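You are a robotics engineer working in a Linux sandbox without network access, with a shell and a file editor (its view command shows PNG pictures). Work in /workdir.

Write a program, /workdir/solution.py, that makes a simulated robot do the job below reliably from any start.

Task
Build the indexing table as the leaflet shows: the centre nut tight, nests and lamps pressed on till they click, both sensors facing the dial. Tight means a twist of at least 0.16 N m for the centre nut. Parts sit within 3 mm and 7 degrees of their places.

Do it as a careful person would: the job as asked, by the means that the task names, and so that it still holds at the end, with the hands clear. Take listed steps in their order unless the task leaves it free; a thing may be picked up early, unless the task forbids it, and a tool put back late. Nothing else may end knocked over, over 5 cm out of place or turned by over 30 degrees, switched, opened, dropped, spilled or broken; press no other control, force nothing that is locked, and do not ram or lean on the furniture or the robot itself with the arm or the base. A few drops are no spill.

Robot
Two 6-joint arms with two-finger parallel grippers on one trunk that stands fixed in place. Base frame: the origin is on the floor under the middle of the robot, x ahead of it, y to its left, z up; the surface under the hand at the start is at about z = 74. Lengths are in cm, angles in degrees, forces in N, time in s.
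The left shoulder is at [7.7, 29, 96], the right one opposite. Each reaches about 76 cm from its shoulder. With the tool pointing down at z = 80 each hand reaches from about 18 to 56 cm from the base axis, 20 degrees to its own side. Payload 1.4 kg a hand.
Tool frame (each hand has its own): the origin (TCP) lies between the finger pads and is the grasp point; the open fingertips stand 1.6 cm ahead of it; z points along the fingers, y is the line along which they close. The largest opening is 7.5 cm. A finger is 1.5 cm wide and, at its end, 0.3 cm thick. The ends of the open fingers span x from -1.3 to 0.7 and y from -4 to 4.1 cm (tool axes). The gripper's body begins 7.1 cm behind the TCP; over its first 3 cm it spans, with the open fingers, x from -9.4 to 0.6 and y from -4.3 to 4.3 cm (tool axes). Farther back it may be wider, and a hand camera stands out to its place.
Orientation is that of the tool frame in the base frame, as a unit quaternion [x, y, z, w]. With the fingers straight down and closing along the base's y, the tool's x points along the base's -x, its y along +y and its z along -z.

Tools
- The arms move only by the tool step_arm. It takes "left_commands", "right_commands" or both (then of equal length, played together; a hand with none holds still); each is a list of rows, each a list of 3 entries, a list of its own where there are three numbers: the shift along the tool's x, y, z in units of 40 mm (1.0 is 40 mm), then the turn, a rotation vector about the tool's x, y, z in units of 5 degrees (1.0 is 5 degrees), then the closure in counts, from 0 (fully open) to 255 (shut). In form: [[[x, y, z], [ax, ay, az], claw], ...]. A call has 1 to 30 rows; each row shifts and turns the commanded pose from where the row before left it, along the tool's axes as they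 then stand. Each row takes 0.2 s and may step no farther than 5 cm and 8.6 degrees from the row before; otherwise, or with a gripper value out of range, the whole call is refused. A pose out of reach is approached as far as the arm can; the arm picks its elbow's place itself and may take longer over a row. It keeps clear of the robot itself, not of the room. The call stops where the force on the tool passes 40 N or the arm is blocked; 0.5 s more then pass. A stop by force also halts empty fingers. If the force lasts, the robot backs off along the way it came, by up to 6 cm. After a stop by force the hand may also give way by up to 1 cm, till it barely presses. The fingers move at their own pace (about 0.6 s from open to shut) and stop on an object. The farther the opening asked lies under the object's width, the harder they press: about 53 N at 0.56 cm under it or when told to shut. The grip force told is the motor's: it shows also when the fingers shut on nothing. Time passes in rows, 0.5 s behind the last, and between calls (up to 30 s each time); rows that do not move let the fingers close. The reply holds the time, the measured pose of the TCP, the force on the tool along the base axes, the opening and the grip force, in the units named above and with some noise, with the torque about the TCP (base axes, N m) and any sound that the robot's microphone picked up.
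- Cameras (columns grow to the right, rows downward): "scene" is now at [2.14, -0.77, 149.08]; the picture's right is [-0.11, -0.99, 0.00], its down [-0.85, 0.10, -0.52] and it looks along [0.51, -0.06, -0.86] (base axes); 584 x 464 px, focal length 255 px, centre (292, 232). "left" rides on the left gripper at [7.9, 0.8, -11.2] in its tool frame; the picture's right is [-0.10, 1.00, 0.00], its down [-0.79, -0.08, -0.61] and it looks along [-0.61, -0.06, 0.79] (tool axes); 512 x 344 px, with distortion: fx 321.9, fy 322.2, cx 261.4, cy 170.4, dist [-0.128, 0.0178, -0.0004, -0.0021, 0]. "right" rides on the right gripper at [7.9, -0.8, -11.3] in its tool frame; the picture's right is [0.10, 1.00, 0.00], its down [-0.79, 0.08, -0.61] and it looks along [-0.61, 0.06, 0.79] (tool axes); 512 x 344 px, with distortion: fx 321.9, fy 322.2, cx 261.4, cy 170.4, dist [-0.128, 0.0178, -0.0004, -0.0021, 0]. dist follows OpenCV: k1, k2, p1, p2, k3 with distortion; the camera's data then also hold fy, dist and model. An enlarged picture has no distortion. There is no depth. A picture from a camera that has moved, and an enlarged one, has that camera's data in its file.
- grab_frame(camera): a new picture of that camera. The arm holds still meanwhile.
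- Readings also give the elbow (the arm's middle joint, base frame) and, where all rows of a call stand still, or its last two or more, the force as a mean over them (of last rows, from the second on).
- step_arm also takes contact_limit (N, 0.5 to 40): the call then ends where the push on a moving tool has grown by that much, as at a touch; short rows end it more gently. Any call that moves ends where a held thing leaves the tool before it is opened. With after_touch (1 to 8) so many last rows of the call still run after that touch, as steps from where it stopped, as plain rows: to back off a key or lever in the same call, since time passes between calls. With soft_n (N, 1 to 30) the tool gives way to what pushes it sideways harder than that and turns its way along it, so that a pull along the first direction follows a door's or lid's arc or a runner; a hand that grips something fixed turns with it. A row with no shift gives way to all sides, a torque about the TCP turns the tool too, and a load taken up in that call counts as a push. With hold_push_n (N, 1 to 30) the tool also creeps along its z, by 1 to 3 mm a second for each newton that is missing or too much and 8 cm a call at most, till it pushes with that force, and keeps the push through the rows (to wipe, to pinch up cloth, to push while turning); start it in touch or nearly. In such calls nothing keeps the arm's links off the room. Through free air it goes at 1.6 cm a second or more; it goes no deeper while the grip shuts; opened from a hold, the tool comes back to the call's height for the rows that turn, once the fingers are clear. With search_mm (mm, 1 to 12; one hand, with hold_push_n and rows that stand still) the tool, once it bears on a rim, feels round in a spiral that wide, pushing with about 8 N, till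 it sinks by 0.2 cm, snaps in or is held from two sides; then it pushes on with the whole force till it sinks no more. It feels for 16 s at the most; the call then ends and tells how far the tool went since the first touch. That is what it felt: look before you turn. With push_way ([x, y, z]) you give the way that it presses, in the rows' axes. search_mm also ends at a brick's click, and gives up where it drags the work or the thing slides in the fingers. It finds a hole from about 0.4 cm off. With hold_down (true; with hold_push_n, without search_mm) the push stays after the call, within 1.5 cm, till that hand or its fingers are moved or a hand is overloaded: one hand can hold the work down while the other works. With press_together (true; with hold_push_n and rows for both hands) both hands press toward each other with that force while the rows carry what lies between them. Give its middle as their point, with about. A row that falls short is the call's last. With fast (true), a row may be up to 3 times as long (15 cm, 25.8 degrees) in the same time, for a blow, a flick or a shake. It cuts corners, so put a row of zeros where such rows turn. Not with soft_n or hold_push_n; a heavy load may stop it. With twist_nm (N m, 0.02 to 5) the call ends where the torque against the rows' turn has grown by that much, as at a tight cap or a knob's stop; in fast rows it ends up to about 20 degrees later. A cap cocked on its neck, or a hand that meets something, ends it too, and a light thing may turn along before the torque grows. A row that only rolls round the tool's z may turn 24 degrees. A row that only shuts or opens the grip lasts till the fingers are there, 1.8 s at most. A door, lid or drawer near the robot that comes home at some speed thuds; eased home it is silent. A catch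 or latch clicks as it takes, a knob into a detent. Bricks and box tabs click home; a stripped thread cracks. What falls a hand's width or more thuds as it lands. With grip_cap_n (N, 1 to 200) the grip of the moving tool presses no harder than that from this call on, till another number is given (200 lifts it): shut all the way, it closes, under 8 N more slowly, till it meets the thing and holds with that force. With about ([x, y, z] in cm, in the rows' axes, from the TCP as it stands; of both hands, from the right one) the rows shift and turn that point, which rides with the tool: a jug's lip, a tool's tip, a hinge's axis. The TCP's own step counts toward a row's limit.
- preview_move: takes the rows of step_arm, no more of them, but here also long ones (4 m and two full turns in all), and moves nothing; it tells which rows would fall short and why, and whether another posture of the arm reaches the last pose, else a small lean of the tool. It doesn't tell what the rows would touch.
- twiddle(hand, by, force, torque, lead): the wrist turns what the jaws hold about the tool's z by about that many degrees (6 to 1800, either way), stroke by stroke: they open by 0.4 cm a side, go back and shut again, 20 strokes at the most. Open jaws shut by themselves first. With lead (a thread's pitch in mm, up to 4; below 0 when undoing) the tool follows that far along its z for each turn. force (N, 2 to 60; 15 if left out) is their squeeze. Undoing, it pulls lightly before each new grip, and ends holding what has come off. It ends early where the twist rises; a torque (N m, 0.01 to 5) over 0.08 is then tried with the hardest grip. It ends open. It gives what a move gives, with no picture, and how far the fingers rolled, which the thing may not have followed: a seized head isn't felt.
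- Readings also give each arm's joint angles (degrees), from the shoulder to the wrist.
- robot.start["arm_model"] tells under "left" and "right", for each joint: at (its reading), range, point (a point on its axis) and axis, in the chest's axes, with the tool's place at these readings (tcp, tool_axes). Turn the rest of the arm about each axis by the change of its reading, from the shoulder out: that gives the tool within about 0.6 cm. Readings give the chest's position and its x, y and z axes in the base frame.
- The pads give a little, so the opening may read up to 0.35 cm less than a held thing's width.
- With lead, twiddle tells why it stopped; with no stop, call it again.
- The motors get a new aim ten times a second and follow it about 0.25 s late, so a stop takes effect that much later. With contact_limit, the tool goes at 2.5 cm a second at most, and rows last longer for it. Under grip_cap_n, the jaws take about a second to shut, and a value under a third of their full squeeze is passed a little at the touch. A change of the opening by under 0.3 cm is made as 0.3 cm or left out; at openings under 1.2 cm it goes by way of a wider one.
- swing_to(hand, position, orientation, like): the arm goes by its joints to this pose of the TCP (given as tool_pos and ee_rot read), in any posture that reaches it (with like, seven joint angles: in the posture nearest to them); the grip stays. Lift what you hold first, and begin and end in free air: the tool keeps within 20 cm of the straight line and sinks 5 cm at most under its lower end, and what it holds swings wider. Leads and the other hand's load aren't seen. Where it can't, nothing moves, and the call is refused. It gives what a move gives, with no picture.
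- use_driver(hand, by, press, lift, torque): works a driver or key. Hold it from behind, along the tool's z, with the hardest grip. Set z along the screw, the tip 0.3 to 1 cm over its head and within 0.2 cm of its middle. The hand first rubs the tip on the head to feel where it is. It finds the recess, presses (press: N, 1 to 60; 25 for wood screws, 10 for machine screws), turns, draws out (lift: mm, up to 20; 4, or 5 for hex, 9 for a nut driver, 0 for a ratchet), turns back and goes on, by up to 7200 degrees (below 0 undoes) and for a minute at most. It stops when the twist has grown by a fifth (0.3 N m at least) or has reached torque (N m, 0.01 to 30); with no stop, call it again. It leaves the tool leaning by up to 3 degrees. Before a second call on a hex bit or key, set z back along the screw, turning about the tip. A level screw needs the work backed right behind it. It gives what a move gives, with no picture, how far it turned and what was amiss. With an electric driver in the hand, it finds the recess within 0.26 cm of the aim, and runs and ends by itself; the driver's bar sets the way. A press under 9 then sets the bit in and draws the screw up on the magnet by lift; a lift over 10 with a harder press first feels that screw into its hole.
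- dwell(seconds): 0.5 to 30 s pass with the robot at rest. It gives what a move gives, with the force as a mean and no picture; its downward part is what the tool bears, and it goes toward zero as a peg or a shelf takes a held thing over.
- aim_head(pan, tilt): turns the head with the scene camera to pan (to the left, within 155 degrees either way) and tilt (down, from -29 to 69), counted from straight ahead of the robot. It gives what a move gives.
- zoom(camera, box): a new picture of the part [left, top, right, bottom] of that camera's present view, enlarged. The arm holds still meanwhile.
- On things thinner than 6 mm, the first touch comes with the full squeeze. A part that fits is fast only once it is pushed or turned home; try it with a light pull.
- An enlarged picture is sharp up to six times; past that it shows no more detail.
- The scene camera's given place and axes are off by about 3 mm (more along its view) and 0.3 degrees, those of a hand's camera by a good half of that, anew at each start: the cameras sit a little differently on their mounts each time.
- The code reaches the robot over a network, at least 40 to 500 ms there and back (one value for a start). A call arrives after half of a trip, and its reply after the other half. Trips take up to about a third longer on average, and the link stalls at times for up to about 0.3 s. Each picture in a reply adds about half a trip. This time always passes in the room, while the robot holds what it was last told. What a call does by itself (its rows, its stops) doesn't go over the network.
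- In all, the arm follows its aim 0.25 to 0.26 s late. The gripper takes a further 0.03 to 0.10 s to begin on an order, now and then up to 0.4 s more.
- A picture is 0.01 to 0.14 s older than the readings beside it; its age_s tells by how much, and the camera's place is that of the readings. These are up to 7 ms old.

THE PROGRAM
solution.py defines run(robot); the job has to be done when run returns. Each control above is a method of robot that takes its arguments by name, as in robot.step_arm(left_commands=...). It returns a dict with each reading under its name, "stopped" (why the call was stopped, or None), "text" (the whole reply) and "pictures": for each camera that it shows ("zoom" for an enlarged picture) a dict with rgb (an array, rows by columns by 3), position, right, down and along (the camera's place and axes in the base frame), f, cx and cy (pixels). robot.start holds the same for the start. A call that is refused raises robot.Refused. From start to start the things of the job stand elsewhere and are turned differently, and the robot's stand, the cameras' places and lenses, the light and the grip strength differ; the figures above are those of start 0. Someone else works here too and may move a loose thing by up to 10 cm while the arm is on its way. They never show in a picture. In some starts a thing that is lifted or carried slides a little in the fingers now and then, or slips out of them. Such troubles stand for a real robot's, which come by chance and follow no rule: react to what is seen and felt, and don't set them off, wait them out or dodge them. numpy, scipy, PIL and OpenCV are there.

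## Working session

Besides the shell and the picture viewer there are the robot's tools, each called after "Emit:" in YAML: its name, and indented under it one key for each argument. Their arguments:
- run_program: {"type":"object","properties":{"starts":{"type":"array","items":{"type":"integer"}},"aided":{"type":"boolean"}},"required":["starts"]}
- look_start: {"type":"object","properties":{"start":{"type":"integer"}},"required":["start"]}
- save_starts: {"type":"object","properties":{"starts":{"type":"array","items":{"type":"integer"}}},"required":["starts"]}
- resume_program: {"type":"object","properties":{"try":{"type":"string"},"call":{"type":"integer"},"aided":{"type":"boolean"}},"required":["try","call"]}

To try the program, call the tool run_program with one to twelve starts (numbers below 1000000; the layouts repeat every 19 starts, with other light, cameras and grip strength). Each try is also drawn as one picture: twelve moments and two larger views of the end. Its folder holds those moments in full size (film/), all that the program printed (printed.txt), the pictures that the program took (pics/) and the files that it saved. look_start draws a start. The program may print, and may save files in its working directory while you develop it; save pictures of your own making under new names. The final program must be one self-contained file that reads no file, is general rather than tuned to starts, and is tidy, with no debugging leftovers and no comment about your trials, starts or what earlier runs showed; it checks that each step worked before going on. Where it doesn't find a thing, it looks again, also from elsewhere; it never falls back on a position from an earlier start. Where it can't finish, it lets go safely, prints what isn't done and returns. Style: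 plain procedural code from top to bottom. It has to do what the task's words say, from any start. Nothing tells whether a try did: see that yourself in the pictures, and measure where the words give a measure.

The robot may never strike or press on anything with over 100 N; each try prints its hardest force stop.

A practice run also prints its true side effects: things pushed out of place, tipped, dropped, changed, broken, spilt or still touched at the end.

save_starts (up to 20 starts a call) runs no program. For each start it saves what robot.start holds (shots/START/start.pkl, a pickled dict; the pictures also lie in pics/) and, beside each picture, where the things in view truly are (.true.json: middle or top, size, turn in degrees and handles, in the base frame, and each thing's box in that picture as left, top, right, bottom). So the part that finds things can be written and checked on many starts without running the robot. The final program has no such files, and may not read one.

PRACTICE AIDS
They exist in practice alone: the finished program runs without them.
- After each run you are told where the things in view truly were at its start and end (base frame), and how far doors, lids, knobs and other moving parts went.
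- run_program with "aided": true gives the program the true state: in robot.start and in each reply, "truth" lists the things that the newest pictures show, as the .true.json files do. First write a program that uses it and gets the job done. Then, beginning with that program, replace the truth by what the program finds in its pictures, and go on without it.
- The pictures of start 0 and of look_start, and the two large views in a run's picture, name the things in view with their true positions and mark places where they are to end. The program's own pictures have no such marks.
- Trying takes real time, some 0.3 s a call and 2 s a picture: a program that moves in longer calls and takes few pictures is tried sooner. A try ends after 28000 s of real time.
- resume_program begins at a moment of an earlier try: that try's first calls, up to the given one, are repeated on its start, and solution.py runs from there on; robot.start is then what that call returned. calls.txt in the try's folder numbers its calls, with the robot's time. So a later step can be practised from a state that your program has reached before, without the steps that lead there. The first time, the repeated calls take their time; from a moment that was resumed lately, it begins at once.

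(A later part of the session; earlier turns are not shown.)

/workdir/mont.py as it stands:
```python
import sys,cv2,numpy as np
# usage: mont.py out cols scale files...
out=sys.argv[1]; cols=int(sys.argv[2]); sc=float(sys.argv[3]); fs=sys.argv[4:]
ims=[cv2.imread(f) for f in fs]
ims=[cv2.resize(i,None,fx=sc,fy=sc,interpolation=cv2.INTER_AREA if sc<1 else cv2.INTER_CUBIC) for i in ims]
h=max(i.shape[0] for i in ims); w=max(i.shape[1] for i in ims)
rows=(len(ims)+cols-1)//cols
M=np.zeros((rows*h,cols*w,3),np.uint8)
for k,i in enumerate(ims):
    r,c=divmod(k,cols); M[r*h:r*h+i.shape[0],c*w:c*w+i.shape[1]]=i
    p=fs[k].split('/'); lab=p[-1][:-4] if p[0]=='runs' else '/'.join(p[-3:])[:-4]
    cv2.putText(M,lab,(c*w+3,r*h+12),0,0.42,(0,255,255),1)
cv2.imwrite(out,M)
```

```bash
cd /workdir && cat src/9_job.py src/7_steps.py src/4_survey.py
```

```text
# ---------------------------------------------------------------- the job

def carry(job, plan, step):
    log('CARRY', plan.part.kind, '->', step.name if plan.spot is None else (plan.spot[:2, 3], round(lean_of(plan.spot))), plan.arm.hand, 'tilt', GRIP_TILTS[plan.choice[1]], 'short', GRIP_SHORTS[plan.choice[1]], 'cost', plan.cost, 'from', plan.part.pose[:3, 3], 'lean', round(lean_of(plan.part.pose)))
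    for arm in job.arms.values():
        if arm is not plan.arm:
            park(job, arm)
    plan.part.failures.append(plan.choice)
    pick_up(job, plan.arm, plan.part, plan.grip)
    if plan.arm.load is not None and plan.spot is None:
        put_on(job, plan.arm, step)
    elif plan.arm.load is not None:
        put_down(job, plan.arm, plan.spot)
    plan.part.failures.pop()


def best_plan(job, parts, step):
    """A plan that gets one of these parts on its way, or clears away a neighbour that makes this awkward."""
    plan = cheapest(plan_carry(job, part, step) for part in parts)
    part, limit = plan.part, max(AWKWARD, plan.cost - AWKWARD / 2)
    others = [other for other in loose_parts(job) if other is not part and other.moves < 3]
    others = sorted(others, key=lambda other: norm(other.pose[:2, 3] - part.pose[:2, 3]))[:5]
    groups = [[other] for other in others] + [others[:count] for count in range(2, len(others) + 1)]
    for group in groups if plan.cost > AWKWARD else ():
        if plan_carry(job, part, step, scenery(job, part, *group)).cost < limit:
            easier = cheapest(plan_carry(job, other) for other in group)
            if easier.cost < limit:
                return easier
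    return plan


def shut_in(job, part):
    """Whether a part will be much more awkward to take once the steps before its own are done."""
    steps = list(job.steps.values())
    last = max(index for index, step in enumerate(steps) if step.kind == part.kind)
    built = [SimpleNamespace(kind=step.kind, pose=seat_of(job, step)) for step in steps[:last]]
    costs = []
    for parts in (built, []):
        grounds = grounds_of(job, placed(BASE, job.base) + solids_of(parts))
        costs.append(min((grip_costs(arm, part.kind, part.pose, grounds) + askew(part.kind, 30)).min() for arm in job.arms.values()))
    return costs[0] > min(costs[1] + 1.6, AWKWARD)


def next_plan(job, step):
    """What to carry next: a part that the table would shut in, else the step's own or what blocks it."""
    for part in loose_parts(job) if not done_steps(job) else ():
        if part.moves < 2 and shut_in(job, part):
            plan = best_plan(job, [part], None)
            if np.isfinite(plan.cost):
                return plan
    parts = loose_parts(job, step.kind)
    require(parts, "it is not in sight")
    plan = best_plan(job, [part for part in parts if part.astray] or parts, step)
    require(np.isfinite(plan.cost), "no hand gets at it")
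    return plan


def clear_hands(job):
    """After a setback: lets go of what is stuck, puts down what else is held, and frees the fingers."""
    for arm in job.arms.values():
        if arm.load is not None and holds_fast(job, arm):
            let_go(job, arm)
        spots = [] if arm.load is None else [flat(*spot) for spot in free_spots(job, arm.load)]
        spots.sort(key=lambda spot: turn_costs(job, arm, spot, turns_of(arm.load.kind), 0).min())
        for spot in spots:
            if arm.load is not None:
                with suppress(RuntimeError, job.robot.Refused):
                    put_down(job, arm, spot)
        arm.load = None
        set_gap(job, arm, arm.asked_gap or arm.gap + JAW_PLAY)


def work(job):
    """Does the steps in their order. It looks round first, after each setback and when all is built."""
    setbacks, stale = Counter(), True
    for _ in range(150):
        step = next_step(job)
        try:
            if stale:
                clear_hands(job)
                look_round(job)
            elif step:
                carry(job, next_plan(job, step), step)
            else:
                return
            stale = step is not None and next_step(job) is None
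        except Exception as trouble:
            name = step.name if step else "last look"
            print(f"{name}: {trouble}")
            log('TROUBLE', name, trouble, '' if type(trouble) is RuntimeError else 'CRASH ' + traceback.format_exc()); shot(job, 'trouble%d' % _N[1])
            setbacks[name], stale = setbacks[name] + 1, True
            if setbacks[name] > 6:
                return


def new_job(robot):
    steps = leaflet_steps()
    parts = [SimpleNamespace(kind=step.kind, pose=None, astray=False, clicked=False, moves=0, failures=[])
             for step in steps.values()]
    job = SimpleNamespace(robot=robot, base=None, steps=steps, parts=parts, accepted=[],
                          arms={hand: new_arm(hand, robot.start) for hand in SIDES},
                          wide={hand: as_view(robot.start["pictures"][hand]) for hand in SIDES})
    for arm in job.arms.values():
        stay(job, arm)
    return job


def run(robot):
    job = new_job(robot)
    work(job)
    for _ in range(2):
        with suppress(RuntimeError, robot.Refused):
            clear_hands(job)
            for arm in job.arms.values():
                park(job, arm)
    undone = [step.name for step in job.steps.values() if step.part is None]
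    print("Not done: " + ", ".join(undone) if undone else "The indexing table is built.")

# ---------------------------------------------------------------- the steps of the leaflet

THREAD_LENGTH = 0.7
THREAD_PITCH = 0.125


def leaflet_steps():
    """Each step: the kind of part, the step that it sits on (None: the base plate), its pose on
    that, how far it slides down, how it is fastened, and how high it rests until then."""
    def step(name, kind, on, seat, rise, fasten=None, rest=0.0):
        return SimpleNamespace(name=name, kind=kind, on=on, seat=seat, rise=rise, fasten=fasten, rest=rest,
                               part=None, yaw=0.0)

    steps = [step("tall bush", "tall bush", None, flat(), 7.7),
             step("short bush", "short bush", None, flat(0, -7), 3.3),
             step("crank", "crank", None, flat(0, -7, 1.2, -90), 2.1),
             step("star wheel", "star wheel", None, flat(z=1.8), 5.9),
             step("dial", "dial", "star wheel", flat(z=2.6), 3.3),
             step("centre nut", "nut", None, flat(z=6.7), 1.0, "screw", THREAD_LENGTH)]
    stations = {"blue": 90, "green": 0, "yellow": -90, "red": 180}
    steps += [step("nest for " + shade, "nest", "dial", flat(yaw=yaw) @ flat(5.35, 0, 0.6), 0.6, "click")
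              for shade, yaw in stations.items()]
    steps += [step(shade + " workpiece", shade + " workpiece", "nest for " + shade, flat(z=1.05), 0.85)
              for shade in stations]
    posts = {"far": flat(9.6, 0, 0, 180), "left": flat(0, 9.6, 0, -90)}
    steps += [step(side + " post", "post", None, seat, 1.5) for side, seat in posts.items()]
    steps += [step(side + " sensor", "sensor", side + " post", flat(z=6.2), 1.0) for side in posts]
    steps += [step("green lamp", "green lamp", None, flat(8.5, -12.5, 1.4), 0.7, "click", 0.42),
              step("red lamp", "red lamp", "green lamp", flat(z=3.25), 0.75, "click", 0.42)]
    return {entry.name: entry for entry in steps}


def seat_of(job, step):
    """The pose that a step's part is to have; what it sits on may be turned within its play."""
    below = job.steps.get(step.on)
    return (seat_of(job, below) @ flat(yaw=below.yaw) if below else job.base) @ step.seat


def done_steps(job):
    return [step for step in job.steps.values() if step.part is not None]


def next_step(job):
    return next((step for step in job.steps.values() if step.part is None), None)


def loose_parts(job, kind=None):
    return [part for part in job.parts if kind in (None, part.kind) and part.pose is not None
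            and all(part is not step.part for step in job.steps.values())]


def restack(job):
    for step in done_steps(job):
        step.part.pose = seat_of(job, step) @ flat(yaw=step.yaw)


def rides_on(job, step, carrier):
    return step is carrier or (step.on is not None and rides_on(job, job.steps[step.on], carrier))


# ---------------------------------------------------------------- surveying the bench

BENCH = [prism(rectangle(65, 130), 0, 0, "bench", lines="t")]
LEAFLET = [prism(rectangle(29.7, 42.0), -0.5, 0, "grey", frame((0, 0, 0.3), rot("y", -59)) @ flat(14.85), "t")]


def bench_gain(view):
    """Factors that give the bench top its standard colour."""
    x, y = np.meshgrid(np.arange(30, 70.0), np.arange(-55, 55.0))
    pixels = project(view, np.c_[x.ravel(), y.ravel(), np.full(x.size, BENCH_Z)])
    columns, rows = pixels[inside(view, pixels)].astype(int).T
    return BENCH_RGB / np.median(view["rgb"][rows, columns], 0)


def stitched(views):
    """One view from enlarged pieces of the same picture."""
    centre = np.max([view["centre"] for view in views], 0)
    corners = [np.round(centre - view["centre"]).astype(int) for view in views]
    height, width = views[0]["rgb"].shape[:2]
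    rgb = np.zeros((*(np.max(corners, 0)[::-1] + (height, width)), 3), np.float32)
    for view, (left, top) in zip(views, corners):
        rgb[top:top + height, left:left + width] = view["rgb"]
    return dict(rgb=rgb, f=views[0]["f"], centre=centre, pose=views[0]["pose"])


def find_base(view):
    guesses = [flat(46, 0, PLATE_Z, yaw) for yaw in range(-20, 21, 4)]
    pose, _ = search(view, BASE, guesses, 24, pixels_per_cm=2.5)
    pose, _ = search(view, BASE, [pose @ flat(yaw=yaw) for yaw in (-2, -1, 0, 1, 2)], 2, pixels_per_cm=5)
    return fit(view, BASE, pose, (2, 2, 1, 0.3, 0.3, 3), reaches=(12, 8, 5, 3, 3))


def find_leaflet(view, base):
    guesses = [base @ flat(27, 0, -PLATE_HEIGHT, yaw) for yaw in range(-20, 21, 2)]
    pose, _ = search(view, LEAFLET, guesses, 16, placed(BASE, base), pixels_per_cm=2.5)
    return fit(view, LEAFLET, pose, (2, 2, 0.3, 0.3, 2, 3))


def find_bench(view, base):
    return search(view, BENCH, [base @ flat(13.5, -2, -PLATE_HEIGHT)], 15, pixels_per_cm=1.5)[0]


def colour_spots(view, mask):
    """The pixels deepest inside the patches of a mask, a part's width apart."""
    depth = cv2.distanceTransform(cv2.medianBlur(mask.astype(np.uint8), 5), cv2.DIST_L2, 3)
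    pixels_per_cm = view["f"] * view["pose"][2, 2] / (BENCH_Z - view["pose"][2, 3])
    spots = []
    while depth.max() > 0.28 * pixels_per_cm and len(spots) < 30:
        row, column = np.unravel_index(depth.argmax(), depth.shape)
        spots.append((column, row))
        cv2.circle(depth, (int(column), int(row)), int(depth.max() * 1.2 + 1.5 * pixels_per_cm), 0, -1)
    return spots


def places_to_try(job, view, kind, blockers, astray):
    """Pixels where a missing part may show: patches of its colour that nothing known accounts for."""
    if "classes" not in view:
        view["classes"] = colour_classes(cv2.GaussianBlur(view["rgb"], (0, 0), 1.0))
    colours = [solid["colour"] for solid in KINDS[kind].model if solid["colour"] not in (None, "black")] + ["black"]
    shades = np.array([COLOURS.index(shade) for shade in (("grey", "white") if colours[0] == "grey" else colours[:1])])
    known = silhouette(view, blockers, np.eye(4))
    known = np.isin(known, [*shades + 1, 255]) if astray else known > 0
    free = (silhouette(view, BENCH, job.bench) > 0) & (cv2.dilate(known.astype(np.uint8), np.ones((7, 7), np.uint8)) == 0)
    spots = colour_spots(view, free & np.isin(view["classes"], shades))
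    if astray and colours[0] == "grey":
        grid = project(view, apply(job.base, [(x, y, 3) for x in range(-8, 13, 5) for y in range(-14, 13, 5)]))
        spots += list(grid[inside(view, grid)])
    return spots


def yaws_of(kind, step=10):
    return np.arange(0, KINDS[kind].turn or step, step)


def ways_to_lie(kind, step):
    """Orientations of a part on its side."""
    bearings = range(0, 360, step) if KINDS[kind].height > 0.8 * KINDS[kind].radius else ()
    return [rot("z", bearing) @ rot("y", 90) @ rot("z", yaw) for bearing in bearings for yaw in yaws_of(kind, 90)]


def ways_to_rest(kind, point):
    """Poses in which a part may rest round a point after a fall: standing, leaning, upside down or on its side."""
    leans = [(0, 0)] + [(bearing, lean) for lean in (15, 30, 45, 60) for bearing in range(0, 360, 45)]
    leans += [(bearing, 180 - lean) for bearing, lean in leans if len(KINDS[kind].alike) == 1]
    ways = [rot("z", bearing) @ rot("y", lean) @ rot("z", yaw - bearing) for bearing, lean in leans for yaw in yaws_of(kind, 15)]
    return frame(point, np.array(ways + ways_to_lie(kind, 10))) @ frame(-extent(KINDS[kind].model)[0])


def middle_of(kind, pose):
    """Upright axes at the middle of a part."""
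    return frame(apply(pose, extent(KINDS[kind].model)[0]))


def locate(view, kind, guesses, radius, blockers, astray=False):
    """Searches near the guesses for a part that rests there; gives the find, with its pose and a score."""
    model = KINDS[kind].model
    pose, _ = search(view, model, guesses, radius, blockers)
    if astray:
        found = fit_about(view, model, pose, middle_of(kind, pose), (0.5, 0.5, 0.2, 5, 5, 8), blockers, (8, 6, 4, 3, 2))
    else:
        found = fit(view, model, pose, (0.5, 0.5, 0.03, 0.1, 0.1, 8 if KINDS[kind].turn else 0.01), blockers)
    shown = found["count"] / len(model_edges(model, apply(inv(found["pose"]), view["pose"][:3, 3])))
    score = search(view, model, [found["pose"]], 0.15, blockers)[1] + found["share"] - 1 - max(0, 0.6 - shown)
    return SimpleNamespace(kind=kind, pose=found["pose"], astray=astray, score=score)


def locate_standing(view, kind, spot, blockers):
    """The find of a part that shows at a pixel and stands on the bench."""
    middle, size = extent(KINDS[kind].model)
    x, y, _ = on_plane(view, spot, BENCH_Z + (5.5 if kind == "post" else middle[2]))
    return locate(view, kind, [flat(x, y, BENCH_Z, yaw) for yaw in yaws_of(kind)], 0.5 * size + 0.5, blockers)


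def locate_astray(view, kind, spot, blockers, ground):
    """Finds of a part that shows at a pixel and has come to rest anyhow on the ground."""
    model, finds = KINDS[kind].model, []
    middle, size = extent(model)
    points = np.vstack([KINDS[kind].corners * [share, share, 1] for share in (1, 0.65, 0.35, 0.1)])
    guesses = ways_to_rest(kind, on_plane(view, spot, PLATE_Z + 1))
    for pose, _ in ranked(view, model, guesses, 0.5 * size + 0.7, pixels_per_cm=5)[:8]:
        ray = apply(pose, middle) - view["pose"][:3, 3]
        poses = frame(np.arange(-14, 6, 0.1)[:, None] * ray / -ray[2]) @ pose
        clear = headroom(ground, poses, points) > 0
        finds += [locate(view, kind, [rest], 0.5, blockers, True) for rest in poses[:-1][clear[:-1] & ~clear[1:]]]
    return finds


def locate_at(view, kind, pose, blockers, astray):
    """The find of a part near a pose, however it is turned there."""
    return locate(view, kind, [pose @ flat(yaw=yaw) for yaw in yaws_of(kind)], 0.6, blockers, astray)


def missing_parts(job, kind=None):
    return [part for part in job.parts if part.pose is None and kind in (None, part.kind)]


def fixed_solids(job, *without):
    return scenery(job, *without) + placed(LEAFLET, job.leaflet)


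def finds_in(job, view, kind, blockers, astray):
    """Where a view may show a part of some kind: standing on the bench or, if astray, also anywhere else."""
    finds = [locate_standing(view, kind, spot, blockers) for spot in places_to_try(job, view, kind, blockers, False)]
    step, ground = next_step(job), cv2.erode(height_map(scenery(job)), np.ones((5, 5)))
    for spot in places_to_try(job, view, kind, blockers, True) if astray else ():
        finds += locate_astray(view, kind, spot, blockers, ground)
    if astray and step and step.kind == kind:
        finds.append(locate_at(view, kind, raised(seat_of(job, step), step.rest / 2), blockers, True))
        finds[-1].score += 0.15
    return finds


def accept(job, finds, least):
    """Takes the best finds for missing parts. One counts for less each time that it has been taken before."""
    def near(find, others, distance):
        middle = middle_of(find.kind, find.pose)[:3, 3]
        return sum(norm(middle_of(other.kind, other.pose)[:3, 3] - middle) < distance
                   for other in others if other.kind == find.kind and other.pose is not None)

    def trust(find):
        return find.score - 0.15 * near(find, job.accepted, 1.5)

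    for find in sorted(finds, key=lambda find: 0.1 * find.astray - trust(find)):
        for part in missing_parts(job, find.kind)[:1]:
            if trust(find) > least and not near(find, job.parts, 2.5):
                part.pose, part.astray = find.pose, find.astray
                job.accepted.append(find)


def find_parts(job, view, in_front=()):
    """Looks for the missing parts in a view and gives all finds. A part that hasn't been lifted probably stands."""
    finds = []
    for astray in (False, True):
        for kind in KINDS:
            if any(astray or not part.astray for part in missing_parts(job, kind)):
                finds += finds_in(job, view, kind, fixed_solids(job) + list(in_front), astray)
                log('  find', kind, astray, [(round(float(f.score), 2), f.pose[:3, 3].round(1).tolist(), round(lean_of(f.pose))) for f in sorted(finds, key=lambda f: -f.score) if f.kind == kind][:3]) if astray else None
                accept(job, finds, 0.5)
    return finds


def in_sight(job, view, part):
    """Whether a view shows most of the place where a part is thought to be."""
    shown, bare = (len(visible_edges(view, KINDS[part.kind].model, raised(part.pose, 0.1), solids)[0])
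                   for solids in (fixed_solids(job, part), ()))
    return shown > 0.5 * bare


def park(job, arm):
    """Takes a hand out of the head camera's way."""
    side = SIDES[arm.hand]
    pose = frame((14, 58 * side, 101), tool_turn(60 * side, 0))
    if norm(tool_pose(arm)[:3, 3] - pose[:3, 3]) < 3:
        return
    if job.base is None:
        follow(job, arm, forward(arm.hand, np.linspace(arm.motors, inverse(arm.hand, pose)[0], 20)))
    else:
        travel(job, arm, pose)


def bench_pictures(job):
    """The head camera's whole view, and its view of the bench enlarged four times."""
    for arm in job.arms.values():
        park(job, arm)
    picture = job.robot.grab_frame(camera="scene")["pictures"]["scene"]
    gain = bench_gain(as_view(picture))
    wide = as_view(picture, gain)
    size = np.array(wide["rgb"].shape[1::-1])
    piece = size // 4
    corners = project(wide, [(x, y, z) for x in (20, 86) for y in (-74, 74) for z in (BENCH_Z, BENCH_Z + 7)])
    low, high = np.clip(corners.min(0), 0, size), np.clip(corners.max(0), 0, size)
    starts = [np.linspace(a, b - n, int(np.ceil((b - a) / (n - 2)))).astype(int) for a, b, n in zip(low, high, piece)]
    boxes = [np.r_[left, top, (left, top) + piece].tolist() for left in starts[0] for top in starts[1]]
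    close = stitched([as_view(job.robot.zoom(camera="scene", box=box)["pictures"]["zoom"], gain) for box in boxes])
    return wide, close
```

```bash
cd /workdir && python3 mont.py v/a.png 2 0.7 runs/039_start{120,121,123,127,129,128}/s_end.jpg; cat lg.sh rep.sh
```

```text
#!/bin/bash
# lg.sh run_start from to [width]
awk -F'[][ ]' -v a=$2 -v b=$3 '$2>=a && $2<=b' runs/$1/log.txt | grep -v "   fit" | sed 's/array//g; s/  */ /g' | cut -c1-${4:-150}
#!/bin/bash
# rep.sh <run> : short report
for d in $(ls -d runs/$1_start* | sort -t t -k3 -n); do echo "== $(basename $d) $(grep -h END $d/log.txt | cut -c1-40)"; grep -hE "DROP|REPLAN|TROUBLE|FAILED|CRASH|SLID|SURVEY \[\(|lean [1-9]|, 90\)|short 0.[1-9]|short 1" $d/log.txt | sed 's/array//g; s/  */ /g' | cut -c1-${2:-150} | head -${3:-14}; done
```

View /workdir/v/a.png

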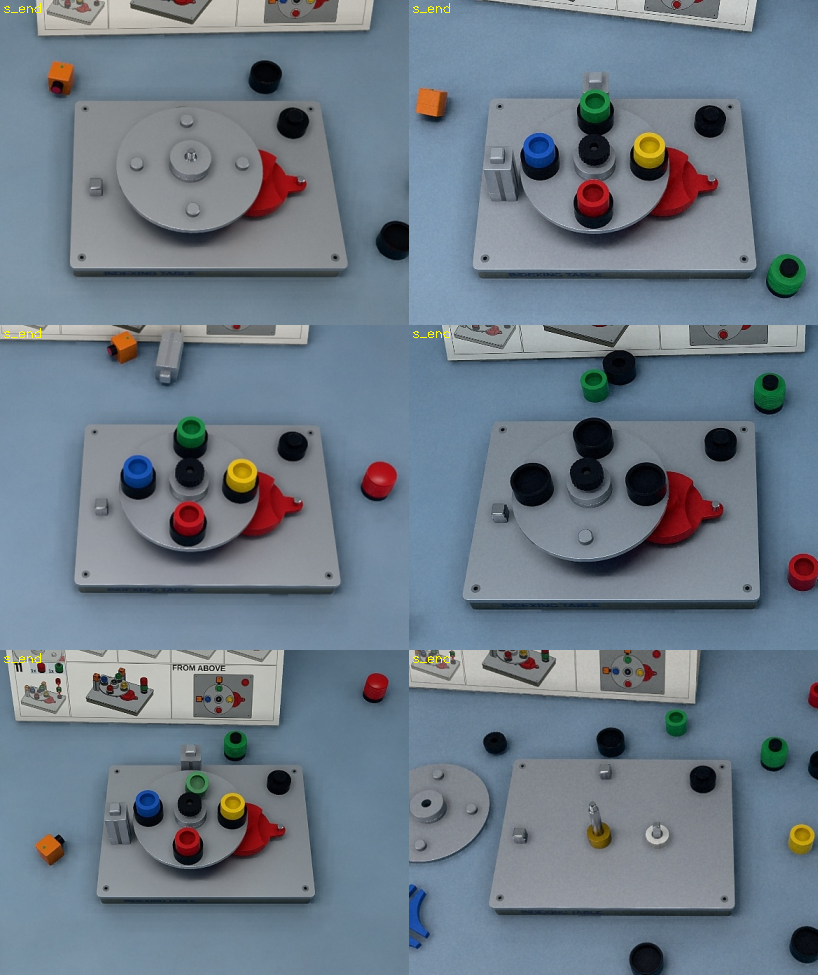

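```bash
cd /workdir && for s in 120 121 123; do echo == $s; grep -nE "DROP|REPLAN|TROUBLE|CRASH|SURVEY \[\(|CARRY|HINT|find " runs/039_start$s/log.txt | sed 's/array//g; s/  */ /g' | cut -c1-200 | tail -24; done
```

```text
== 120
933:[612 1205] CARRY nut -> (([45.57, 21.57]), 90) left tilt -110.0 short 0.0 cost 11.799 from [26.95 1.26 75.46] lean 112
959:[617 1215] REPLAN [ 0.3 1.84 -1.29 1.23 -6.49 0. ]
960:[617 1215] CARRY nut -> (([45.57, 21.57]), 90) left tilt -110.0 short 0.0 cost 11.832 from [28.07 3.07 76.24] lean 119
986:[622 1225] REPLAN [ 0. 1.93 0. -0.05 -0.91 -0. ]
987:[622 1225] CARRY nut -> (([45.57, 21.57]), 90) left tilt -110.0 short 0.0 cost 11.841 from [28.06 5. 76.24] lean 120
1013:[627 1235] REPLAN [-0.24 1.7 -0.01 0.1 -0.89 -0. ]
1014:[627 1235] CARRY nut -> (([41.57, 11.57]), 90) left tilt -120.0 short 0.0 cost 12.194 from [28.19 6.7 76.04] lean 121
1040:[632 1245] REPLAN [ -0.23 0.79 3.16 0.01 -172.76 0.22]
1041:[632 1245] CARRY nut -> (([41., 11.]), 0) left tilt 50.0 short 0.0 cost 4.572 from [25.59 7.49 74.24] lean 67
1067:[637 1256] REPLAN [-0.32 0.36 -0.52 1.08 19.79 -0.25]
1068:[637 1256] CARRY nut -> (([45.57, 21.57]), 90) left tilt 66.0 short 0.3 cost 16.04 from [24.98 7.85 74.33] lean 86
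1106:[653 1306] TROUBLE centre nut the jaws missed it 
1108:[669 1315] find nut True [(0.5, [39.1, -7.9, 81.6], 118), (0.49, [37.6, -8.7, 80.9], 61), (0.47, [37.3, -7.7, 81.1], 60)]
1109:[669 1315] SURVEY [('nut', None, True)]
1110:[672 1331] find nut True [(0.92, [27.0, 6.0, 76.2], 124), (0.56, [30.8, -21.3, 75.5], 89), (0.51, [28.2, 6.7, 75.0], 56)]
1112:[673 1342] CARRY nut -> (([41.57, 10.43]), 90) right tilt 110.0 short 0.0 cost 13.715 from [27. 6.05 76.15] lean 124
1138:[677 1354] REPLAN [ 1.86 2.08 -1.26 -55.09 7.6 169.51]
1139:[677 1354] CARRY nut -> (([41., 11.]), 0) left tilt 57.0 short 0.3 cost 10.964 from [24.9 8.12 75.32] lean 88
1189:[700 1393] TROUBLE centre nut the jaws missed it 
1191:[716 1402] find nut True [(0.49, [37.6, -8.7, 80.9], 61), (0.45, [54.0, -19.7, 78.3], 33), (0.31, [37.4, -8.6, 81.6], 49)]
1192:[716 1402] SURVEY [('nut', None, True)]
1193:[719 1416] find nut True [(0.96, [27.0, 5.9, 76.2], 124), (0.67, [30.6, -21.5, 75.5], 89), (0.61, [28.2, 6.6, 75.0], 56)]
1195:[720 1427] CARRY nut -> (([ 38.57, -54.57]), 90) right tilt -90.0 short 0.0 cost 10.755 from [ 30.62 -21.51 75.49] lean 89
1216:[724 1436] TROUBLE centre nut it isn't where it was 
== 121
425:[546 779] find nest True [(1.23, [49.9, -3.1, 81.6], 0), (1.22, [49.7, -3.1, 82.1], 12), (1.22, [49.7, -3.0, 82.1], 14)]
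426:[546 779] SURVEY [('nest', ([49.86, -3.06, 81.61]), True)]
427:[546 779] CARRY nest -> nest for blue left tilt 25.0 short 0.0 cost 0.686 from [49.86 -3.06 81.61] lean 0
486:[577 828] CARRY nest -> nest for green right tilt 25.0 short 0.0 cost 0.938 from [ 60.19 -28.4 74. ] lean 0
530:[616 886] CARRY nest -> nest for yellow right tilt 10.0 short 0.0 cost 0.206 from [ 46.42 -21.52 74. ] lean 0
574:[655 940] CARRY nest -> nest for red right tilt 0.0 short 0.0 cost 0.016 from [ 47.34 -48.13 74. ] lean 0
619:[691 988] CARRY blue workpiece -> blue workpiece right tilt 25.0 short 0.0 cost 0.844 from [ 60.01 -36.1 74. ] lean 0
665:[727 1036] CARRY green workpiece -> green workpiece right tilt 30.0 short 0.0 cost 0.889 from [ 38.02 -46.8 74. ] lean 0
711:[759 1081] CARRY yellow workpiece -> yellow workpiece right tilt 15.0 short 0.0 cost 0.222 from [ 31.71 -41.16 74. ] lean 0
759:[792 1128] CARRY red workpiece -> red workpiece right tilt -10.0 short 0.0 cost 0.322 from [ 55.29 -45.81 74. ] lean 0
805:[826 1174] CARRY post -> far post left tilt 32.5 short 0.0 cost 3.248 from [45.53 17.01 74. ] lean 0
836:[861 1227] CARRY post -> left post left tilt -10.0 short 0.0 cost 0.534 from [36.82 30.02 74. ] lean 0
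867:[892 1268] CARRY sensor -> (([46., 30.]), 0) left tilt 0.0 short 0.0 cost 3.352 from [48.18 31.59 74. ] lean 0
942:[916 1303] CARRY sensor -> far sensor left tilt 35.0 short 0.0 cost 1.852 from [46.09 29.9 74. ] lean 0
1012:[934 1327] DROP sensor [54.47 9.96 83.3 ]
1013:[936 1329] TROUBLE far sensor it slipped out of the fingers (injected) 
1021:[951 1336] find sensor True [(0.86, [57.1, 20.9, 75.1], 53), (0.76, [56.7, 20.9, 75.4], 60), (0.69, [56.9, 20.8, 75.3], 52)]
1022:[951 1336] SURVEY [('sensor', ([57.07, 20.93, 75.12]), True)]
1023:[951 1336] TROUBLE far sensor no hand gets at it 
1032:[965 1370] TROUBLE far sensor no hand gets at it 
1041:[979 1404] TROUBLE far sensor no hand gets at it 
1050:[993 1437] TROUBLE far sensor no hand gets at it 
1059:[1007 1471] TROUBLE far sensor no hand gets at it 
1068:[1021 1505] TROUBLE far sensor no hand gets at it 
== 123
542:[666 936] CARRY nest -> nest for blue left tilt -10.0 short 0.0 cost 1.279 from [45.23 0.92 82.19] lean 17
602:[699 995] CARRY nest -> nest for green right tilt 20.0 short 0.0 cost 0.395 from [ 58.9 -33.93 73.99] lean 0
632:[725 1031] DROP nest [51.95 -5.2 87.25]
633:[727 1033] TROUBLE nest for green it slipped out of the fingers (injected) 
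635:[742 1040] find nest True [(1.39, [51.3, -4.0, 81.6], 0), (1.24, [51.3, -4.0, 81.6], 1), (1.22, [51.1, -4.0, 82.2], 15)]
636:[742 1040] SURVEY [('nest', ([51.31, -3.96, 81.57]), True)]
637:[742 1040] CARRY nest -> nest for green right tilt 30.0 short 0.0 cost 0.983 from [51.31 -3.96 81.57] lean 0
699:[782 1112] CARRY nest -> nest for yellow right tilt 25.0 short 0.0 cost 0.617 from [ 62.38 -20.95 73.99] lean 0
744:[823 1168] CARRY nest -> nest for red right tilt 30.0 short 0.0 cost 1.335 from [ 66.67 -38.1 73.99] lean 0
799:[872 1233] CARRY blue workpiece -> blue workpiece right tilt -10.0 short 0.0 cost 0.349 from [ 38.88 -36.53 73.99] lean 0
845:[910 1285] CARRY green workpiece -> green workpiece right tilt -10.0 short 0.0 cost 0.888 from [ 33.7 -10.76 73.99] lean 0
891:[942 1325] CARRY yellow workpiece -> yellow workpiece right tilt 0.0 short 0.0 cost 0.0 from [ 40.56 -50.06 73.99] lean 0
937:[976 1377] CARRY red workpiece -> red workpiece right tilt 0.0 short 0.0 cost 0.0 from [ 31.87 -40.51 73.99] lean 0
983:[1008 1424] CARRY post -> far post right tilt 32.5 short 0.0 cost 3.693 from [40.6 19.26 74. ] lean 0
1002:[1028 1452] DROP post [55.4 -3.68 82.2 ]
1004:[1031 1456] TROUBLE far post it slipped out of the fingers (injected) 
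1010:[1047 1464] find post True [(0.8, [73.2, -2.6, 75.5], 91), (0.67, [67.0, -1.5, 75.5], 90), (0.53, [69.7, -2.0, 75.4], 61)]
1011:[1047 1464] SURVEY [('post', ([73.18, -2.6 , 75.53]), True), ('sensor', ([71.81, 3.93, 74. ]), False)]
1012:[1047 1464] TROUBLE far post no hand gets at it 
1019:[1061 1499] TROUBLE far post no hand gets at it 
1026:[1075 1531] TROUBLE far post no hand gets at it 
1033:[1089 1564] TROUBLE far post no hand gets at it 
1040:[1103 1599] TROUBLE far post no hand gets at it 
1047:[1117 1633] TROUBLE far post no hand gets at it 
```

```bash
cd /workdir && for s in 129; do echo == $s; grep -nE "DROP|REPLAN|TROUBLE|CRASH|SURVEY \[\(|CARRY|HINT|SEATED|click " runs/039_start$s/log.txt | sed 's/array//g; s/  */ /g' | cut -c1-170 | sed -n '12,70p'; done
```

```text
== 129
159:[195 308] CARRY dial -> dial left tilt 15.0 short 0.0 cost 0.312 from [56.59 24.47 74.03] lean 0
178:[212 332] DROP dial [50.23 7.13 86.2 ]
179:[214 334] TROUBLE dial it slipped out of the fingers (injected) 
182:[227 342] SURVEY [('dial', ([50.89, 9.47, 78.12]), True)]
183:[227 342] CARRY dial -> dial left tilt 25.0 short 0.0 cost 0.437 from [50.89 9.47 78.12] lean 12
237:[268 446] SEATED dial [-0.01 0.01 -0. -0.22 -0.05 -0.07] 0.814 392
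239:[268 446] CARRY nut -> centre nut left tilt 25.0 short 0.0 cost 0.617 from [33.07 9.47 74. ] lean 0
441:[512 860] SEATED centre nut [-0. 0.03 -0.01 -0.1 0.21 0. ] 0.921 89
443:[512 860] CARRY nest -> nest for blue left tilt 0.0 short 0.0 cost 0.055 from [32.82 -1.69 74. ] lean 0
479:[543 917] click True left
486:[548 921] SEATED nest for blue [-0.01 0.03 -0.01 0.15 -0.01 -0. ] 1.0 47
488:[548 921] CARRY nest -> nest for green right tilt 30.0 short 0.0 cost 0.97 from [ 60.24 -39.27 74. ] lean 0
523:[576 974] click True right
530:[581 978] SEATED nest for green [ 0.02 0.01 -0.03 -0.08 -0.05 0. ] 1.0 46
532:[581 978] CARRY nest -> nest for yellow right tilt 0.0 short 0.0 cost 0.129 from [ 52.83 -44.87 74. ] lean 0
571:[618 1045] click True right
578:[623 1049] SEATED nest for yellow [ 0. -0.02 -0.02 -0.03 0.02 0. ] 0.979 47
580:[623 1049] CARRY nest -> nest for red right tilt 30.0 short 0.0 cost 1.032 from [ 61.94 -12.92 74. ] lean 0
604:[647 1082] DROP nest [40.49 1.59 86.77]
606:[650 1086] TROUBLE nest for red it slipped out of the fingers (injected) 
609:[664 1095] SURVEY [('nest', ([49.53, 1.41, 84.04]), True)]
610:[664 1095] CARRY nest -> nest for red left tilt 32.5 short 0.0 cost 1.545 from [49.53 1.41 84.04] lean 13
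631:[667 1110] TROUBLE nest for red it isn't where it was 
634:[680 1119] SURVEY [('nest', ([49.53, 1.42, 84.04]), True)]
635:[680 1119] CARRY nest -> (([38., 54.]), 0) left tilt 42.5 short 0.0 cost 2.815 from [49.53 1.42 84.04] lean 13
679:[704 1160] TROUBLE nest for red the jaws missed it 
682:[718 1170] CARRY nest -> nest for red left tilt 30.0 short 0.0 cost 2.219 from [50.13 1.12 83.28] lean 9
708:[721 1182] REPLAN [ 0.86 0.8 -0.7 7.65 -1.97 -0.01]
709:[721 1182] CARRY nest -> nest for red left tilt 30.0 short 0.0 cost 3.862 from [50.87 1.92 82.46] lean 11
766:[762 1242] click True left
773:[769 1250] SEATED nest for red [-0.01 0.04 -0.02 -0.02 -0.01 -0. ] 1.0 46
775:[769 1250] CARRY blue workpiece -> blue workpiece right tilt 30.0 short 0.0 cost 0.889 from [ 38.16 -42.25 74. ] lean 0
819:[804 1308] SEATED blue workpiece [-0.03 -0.06 -0.03 0.47 -0.09 -0. ] 1.0 86
821:[804 1308] CARRY green workpiece -> green workpiece right tilt 30.0 short 0.0 cost 0.889 from [ 48.98 -29.25 74. ] lean 0
865:[841 1364] SEATED green workpiece [ 0.01 0. 0.08 0.07 0.03 -0. ] 0.744 86
867:[841 1364] CARRY yellow workpiece -> yellow workpiece right tilt 15.0 short 0.0 cost 0.222 from [ 54.51 -35.37 73.99] lean 0
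911:[880 1422] SEATED yellow workpiece [-0.06 0.05 0.04 -0.14 -0.05 0. ] 0.988 86
913:[880 1422] CARRY red workpiece -> red workpiece right tilt 10.0 short 0.0 cost 0.201 from [ 55.23 -26.86 73.99] lean 0
957:[916 1476] SEATED red workpiece [-0.03 -0.04 -0.04 -0.02 -0. -0. ] 1.0 86
959:[916 1476] CARRY post -> far post left tilt 32.5 short 0.0 cost 3.464 from [35.22 17.03 74. ] lean 0
992:[953 1543] SEATED far post [ 0. -0. -0.08 0.1 -0.08 -0.29] 0.917 24
994:[953 1543] CARRY post -> left post left tilt 25.0 short 0.0 cost 0.618 from [43.35 32.36 74. ] lean 0
1033:[996 1616] SEATED left post [ 0.01 -0.01 0.02 -0.1 -0.44 1.02] 0.734 143
1035:[996 1616] CARRY sensor -> (([46., 30.]), 0) left tilt -10.0 short 0.0 cost 3.932 from [53.22 51.5 73.99] lean 0
1105:[1015 1644] DROP sensor [53. 43.8 76.22]
1106:[1018 1648] TROUBLE far sensor it slipped out of the fingers (injected) 
1116:[1032 1657] SURVEY [('green workpiece', None, True), ('sensor', ([54.81, 40.66, 75.43]), True)]
1121:[1039 1686] TROUBLE green workpiece no hand gets at it 
1129:[1051 1718] SURVEY [('green workpiece', None, True)]
1134:[1058 1740] CARRY green workpiece -> (([ 37.15, -54.85]), 90) right tilt 120.0 short 0.0 cost 13.875 from [54.25 -3.62 79.19] lean 119
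1160:[1062 1751] REPLAN [ -0.72 -0.83 1.19 -62.82 -36.19 -39.03]
1161:[1062 1751] CARRY green workpiece -> (([ 37.15, -54.85]), 90) right tilt 80.0 short 0.0 cost 12.081 from [54.27 -5.09 78.53] lean 60
1187:[1067 1764] REPLAN [ -0.8 -1.07 4.15 -0.05 176.51 -22.14]
1188:[1067 1764] CARRY green workpiece -> (([ 38. , -55.2]), 90) right tilt -90.0 short 0.0 cost 11.197 from [57.45 -6.19 81.31] lean 121
1214:[1071 1774] REPLAN [ -0.41 -0.09 1.83 -3.63 157.76 -20.6 ]
1215:[1071 1774] CARRY green workpiece -> (([ 38., -54.]), 0) right tilt 57.0 short 0.0 cost 7.503 from [56.19 -6.72 80.02] lean 37
1241:[1074 1780] REPLAN [ 0. -0.61 1.31 -0.04 7.51 -0. ]
1242:[1074 1780] CARRY green workpiece -> (([ 37.15, -54.85]), 90) right tilt 80.0 short 0.0 cost 11.553 from [56.97 -7.35 81.05] lean 44
1268:[1077 1789] REPLAN [ 0.48 1.57 -1.18 -0.03 -7.33 -0.01]
```

View /workdir/runs/039_start129/s_end.jpg

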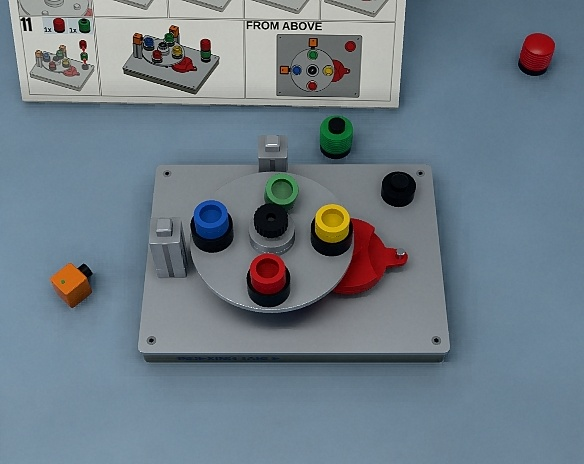

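```bash
cd /workdir && grep -nE "DROP|REPLAN|TROUBLE|CRASH|SURVEY \[\(|CARRY|HINT|find |look nut|grip miss" runs/039_start120/log.txt | sed 's/array//g; s/  */ /g' | cut -c1-200 | grep -n "nut" | head -30; echo; grep -nE "DROP|TROUBLE|CRASH|SURVEY \[\(|CARRY|HINT" runs/039_start120/log.txt | sed 's/array//g; s/  */ /g' | cut -c1-170 | head -24
```

```text
34:301:[378 619] find nut True [(0.45, [54.0, -19.7, 78.3], 33), (0.39, [53.3, -19.8, 78.3], 1), (0.28, [54.3, -20.4, 78.6], 44)]
35:302:[378 619] SURVEY [('dial', ([35.51, 1.6 , 76.98]), True), ('nut', None, False)]
36:303:[381 660] find nut True [(0.99, [26.9, 6.1, 76.2], 125), (0.9, [30.6, 7.6, 81.6], 125), (0.78, [30.8, 4.8, 81.8], 125)]
39:358:[414 727] CARRY nut -> (([41.57, 10.43]), 90) right tilt 110.0 short 0.0 cost 11.741 from [26.87 6.14 76.15] lean 125
40:378:[419 739] look nut 1.356 [ 0.55 1.67 0.57 -170.15 -0.29 -56.16]
42:385:[419 739] CARRY nut -> (([45.57, 21.57]), 90) left tilt -100.0 short 0.0 cost 11.024 from [27.02 7.82 75.38] lean 92
43:405:[425 759] look nut 1.053 [ -0.48 1.08 0.35 36.05 -1.54 175.82]
45:412:[425 759] CARRY nut -> (([45.57, 21.57]), 90) left tilt -110.0 short 0.0 cost 11.811 from [26.64 6.74 75.85] lean 115
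46:432:[430 771] look nut 1.343 [ -0.13 -1.77 2.68 -0.04 177.03 2.41]
48:439:[430 771] CARRY nut -> (([ 38., -54.]), 0) right tilt 50.0 short 0.0 cost 3.07 from [24.22 5.05 74.58] lean 62
49:459:[436 793] look nut 1.402 [ 0.15 -0.84 0.54 0. 9.28 -0. ]
50:469:[438 796] look nut 1.578 [-0.08 -0.16 0.38 0.02 6.04 -0. ]
51:474:[450 810] look nut 1.609 [-0.31 -0.39 1.01 -0. 9.98 0. ]
53:480:[459 820] look nut 1.374 [-0.68 -0.59 1.25 -0.03 15.46 0. ]
55:486:[468 830] look nut 1.346 [-0.44 -0.22 1.34 -0.16 20.31 0.02]
57:488:[468 830] TROUBLE centre nut the jaws don't get round it 
58:490:[484 841] find nut True [(0.55, [39.1, -7.9, 81.6], 119), (0.52, [39.0, -7.8, 81.6], 118), (0.45, [37.6, -8.7, 80.9], 61)]
59:491:[484 841] SURVEY [('nut', ([39.06, -7.89, 81.56]), True)]
60:492:[484 841] TROUBLE centre nut no hand gets at it 
61:495:[498 878] CARRY nut -> (([41., 11.]), 0) left tilt -40.0 short 0.0 cost 25.588 from [39.06 -7.75 81.51] lean 117
62:515:[502 922] look nut 1.322 [ 0.19 0.35 1.38 -1.22 113.07 -0.3 ]
64:522:[502 922] CARRY nut -> centre nut right tilt 10.0 short 0.0 cost 0.122 from [37.74 -7.42 81.06] lean 4
65:542:[507 939] look nut 1.481 [ 2.52 0.97 -0.77 -1.87 -63.95 -1.53]
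67:549:[507 939] TROUBLE centre nut no hand gets at it 
68:551:[522 978] find nut True [(0.57, [37.4, -8.5, 81.2], 62), (0.5, [54.0, -19.8, 78.3], 33), (0.47, [39.0, -7.8, 81.6], 118)]
69:552:[522 978] SURVEY [('nut', None, True)]
70:553:[525 994] find nut True [(1.03, [27.0, 6.1, 76.2], 125), (0.61, [31.0, -20.1, 75.5], 88), (0.55, [27.0, -1.1, 76.1], 125)]
71:555:[526 1006] CARRY nut -> (([45. , 21.8]), 90) left tilt 120.0 short 0.0 cost 11.844 from [27.01 6.11 76.16] lean 125
72:575:[530 1017] look nut 1.129 [ 0.61 -1.74 0.18 -1.29 123.5 2.4 ]
74:582:[530 1017] CARRY nut -> (([45.57, 21.57]), 90) left tilt -110.0 short 0.0 cost 11.803 from [26.81 4.37 75.55] lean 111

16:[53 74] CARRY green lamp -> (([ 42., -47.]), 0) right tilt 37.5 short 0.0 cost 2.893 from [64.04 -5.61 74. ] lean 0
40:[80 123] CARRY tall bush -> tall bush right tilt 10.0 short 0.0 cost 1.699 from [34.44 6.97 74. ] lean 0
75:[114 186] CARRY short bush -> short bush right tilt 5.0 short 0.0 cost 0.625 from [ 33.61 -17.85 74. ] lean 0
108:[145 233] CARRY crank -> crank right tilt 0.0 short 0.0 cost 0.6 from [ 38.65 -57.81 74. ] lean 0
127:[163 259] DROP crank [ 45.22 -41.07 80.14]
128:[166 262] TROUBLE crank it slipped out of the fingers (injected) 
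131:[181 269] SURVEY [('crank', ([ 45.86, -40.75, 74. ]), False), ('red workpiece', ([ 50.57, -44.23, 74. ]), False)]
132:[181 269] CARRY crank -> crank right tilt 10.0 short 0.0 cost 0.699 from [ 45.86 -40.75 74. ] lean 0
151:[199 323] DROP crank [ 46.99 -21.58 81.38]
152:[202 326] TROUBLE crank it slipped out of the fingers (injected) 
155:[217 334] SURVEY [('crank', ([ 46.25, -21.07, 76.67]), True)]
156:[217 334] CARRY crank -> crank right tilt 20.0 short 0.0 cost 0.4 from [ 46.25 -21.07 76.67] lean 0
190:[240 400] DROP crank [ 46.41 -14.85 80.67]
191:[243 404] TROUBLE crank it slipped out of the fingers (injected) 
194:[258 411] SURVEY [('crank', ([ 43.82, -14.78, 79.05]), True)]
195:[258 411] CARRY crank -> crank right tilt 0.0 short 0.0 cost 2.535 from [ 43.82 -14.78 79.05] lean 33
242:[289 497] CARRY star wheel -> star wheel right tilt 25.0 short 0.0 cost 0.637 from [38.75 16.67 74. ] lean 0
277:[330 560] CARRY dial -> dial left tilt 30.0 short 0.0 cost 0.893 from [54.18 20.18 74.07] lean 0
296:[360 607] DROP dial [46.37 -7.82 85.7 ]
298:[363 611] TROUBLE dial it slipped out of the fingers (injected) 
302:[378 619] SURVEY [('dial', ([35.51, 1.6 , 76.98]), True), ('nut', None, False)]
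305:[382 671] CARRY dial -> dial right tilt -10.0 short 0.0 cost 0.271 from [35.51 1.6 76.98] lean 16
358:[414 727] CARRY nut -> (([41.57, 10.43]), 90) right tilt 110.0 short 0.0 cost 11.741 from [26.87 6.14 76.15] lean 125
385:[419 739] CARRY nut -> (([45.57, 21.57]), 90) left tilt -100.0 short 0.0 cost 11.024 from [27.02 7.82 75.38] lean 92
```

```bash
cd /workdir && ls runs/039_start120 | head -40; ls runs/039_start120/film | head -20
```

```text
calls.txt
ck_centre_nut.pkl
ck_crank.pkl
ck_dial.pkl
ck_end.pkl
ck_short_bush.pkl
ck_star_wheel.pkl
ck_tall_bush.pkl
f
film
film.png
log.txt
pics
printed.txt
s_end.jpg
s_trouble166.jpg
s_trouble202.jpg
s_trouble243.jpg
s_trouble363.jpg
s_trouble468.jpg
s_trouble484.jpg
s_trouble507.jpg
s_trouble589.jpg
s_trouble653.jpg
s_trouble700.jpg
s_trouble724.jpg
solution.py
survey181.jpg
survey181.pkl
survey181.png
survey217.jpg
survey217.pkl
survey217.png
survey258.jpg
survey258.pkl
survey258.png
survey29.jpg
survey29.pkl
survey29.png
survey378.jpg
00_0s.png
01_51s.png
02_147s.png
03_233s.png
04_411s.png
05_620s.png
06_831s.png
07_925s.png
08_1162s.png
09_1306s.png
10_1438s.png
11_1447s.png
```

```bash
cd /workdir && python3 mont.py v/a.png 2 0.45 runs/039_start120/survey258.jpg runs/039_start120/survey378.jpg runs/039_start120/survey381.jpg runs/039_start120/survey484.jpg; ls runs/039_start120/survey*.jpg | tr '\n' ' '
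```

```text
runs/039_start120/survey181.jpg runs/039_start120/survey217.jpg runs/039_start120/survey258.jpg runs/039_start120/survey29.jpg runs/039_start120/survey378.jpg runs/039_start120/survey381.jpg runs/039_start120/survey484.jpg runs/039_start120/survey498.jpg runs/039_start120/survey522.jpg runs/039_start120/survey525.jpg runs/039_start120/survey604.jpg runs/039_start120/survey607.jpg runs/039_start120/survey669.jpg runs/039_start120/survey672.jpg runs/039_start120/survey716.jpg runs/039_start120/survey719.jpg 
```

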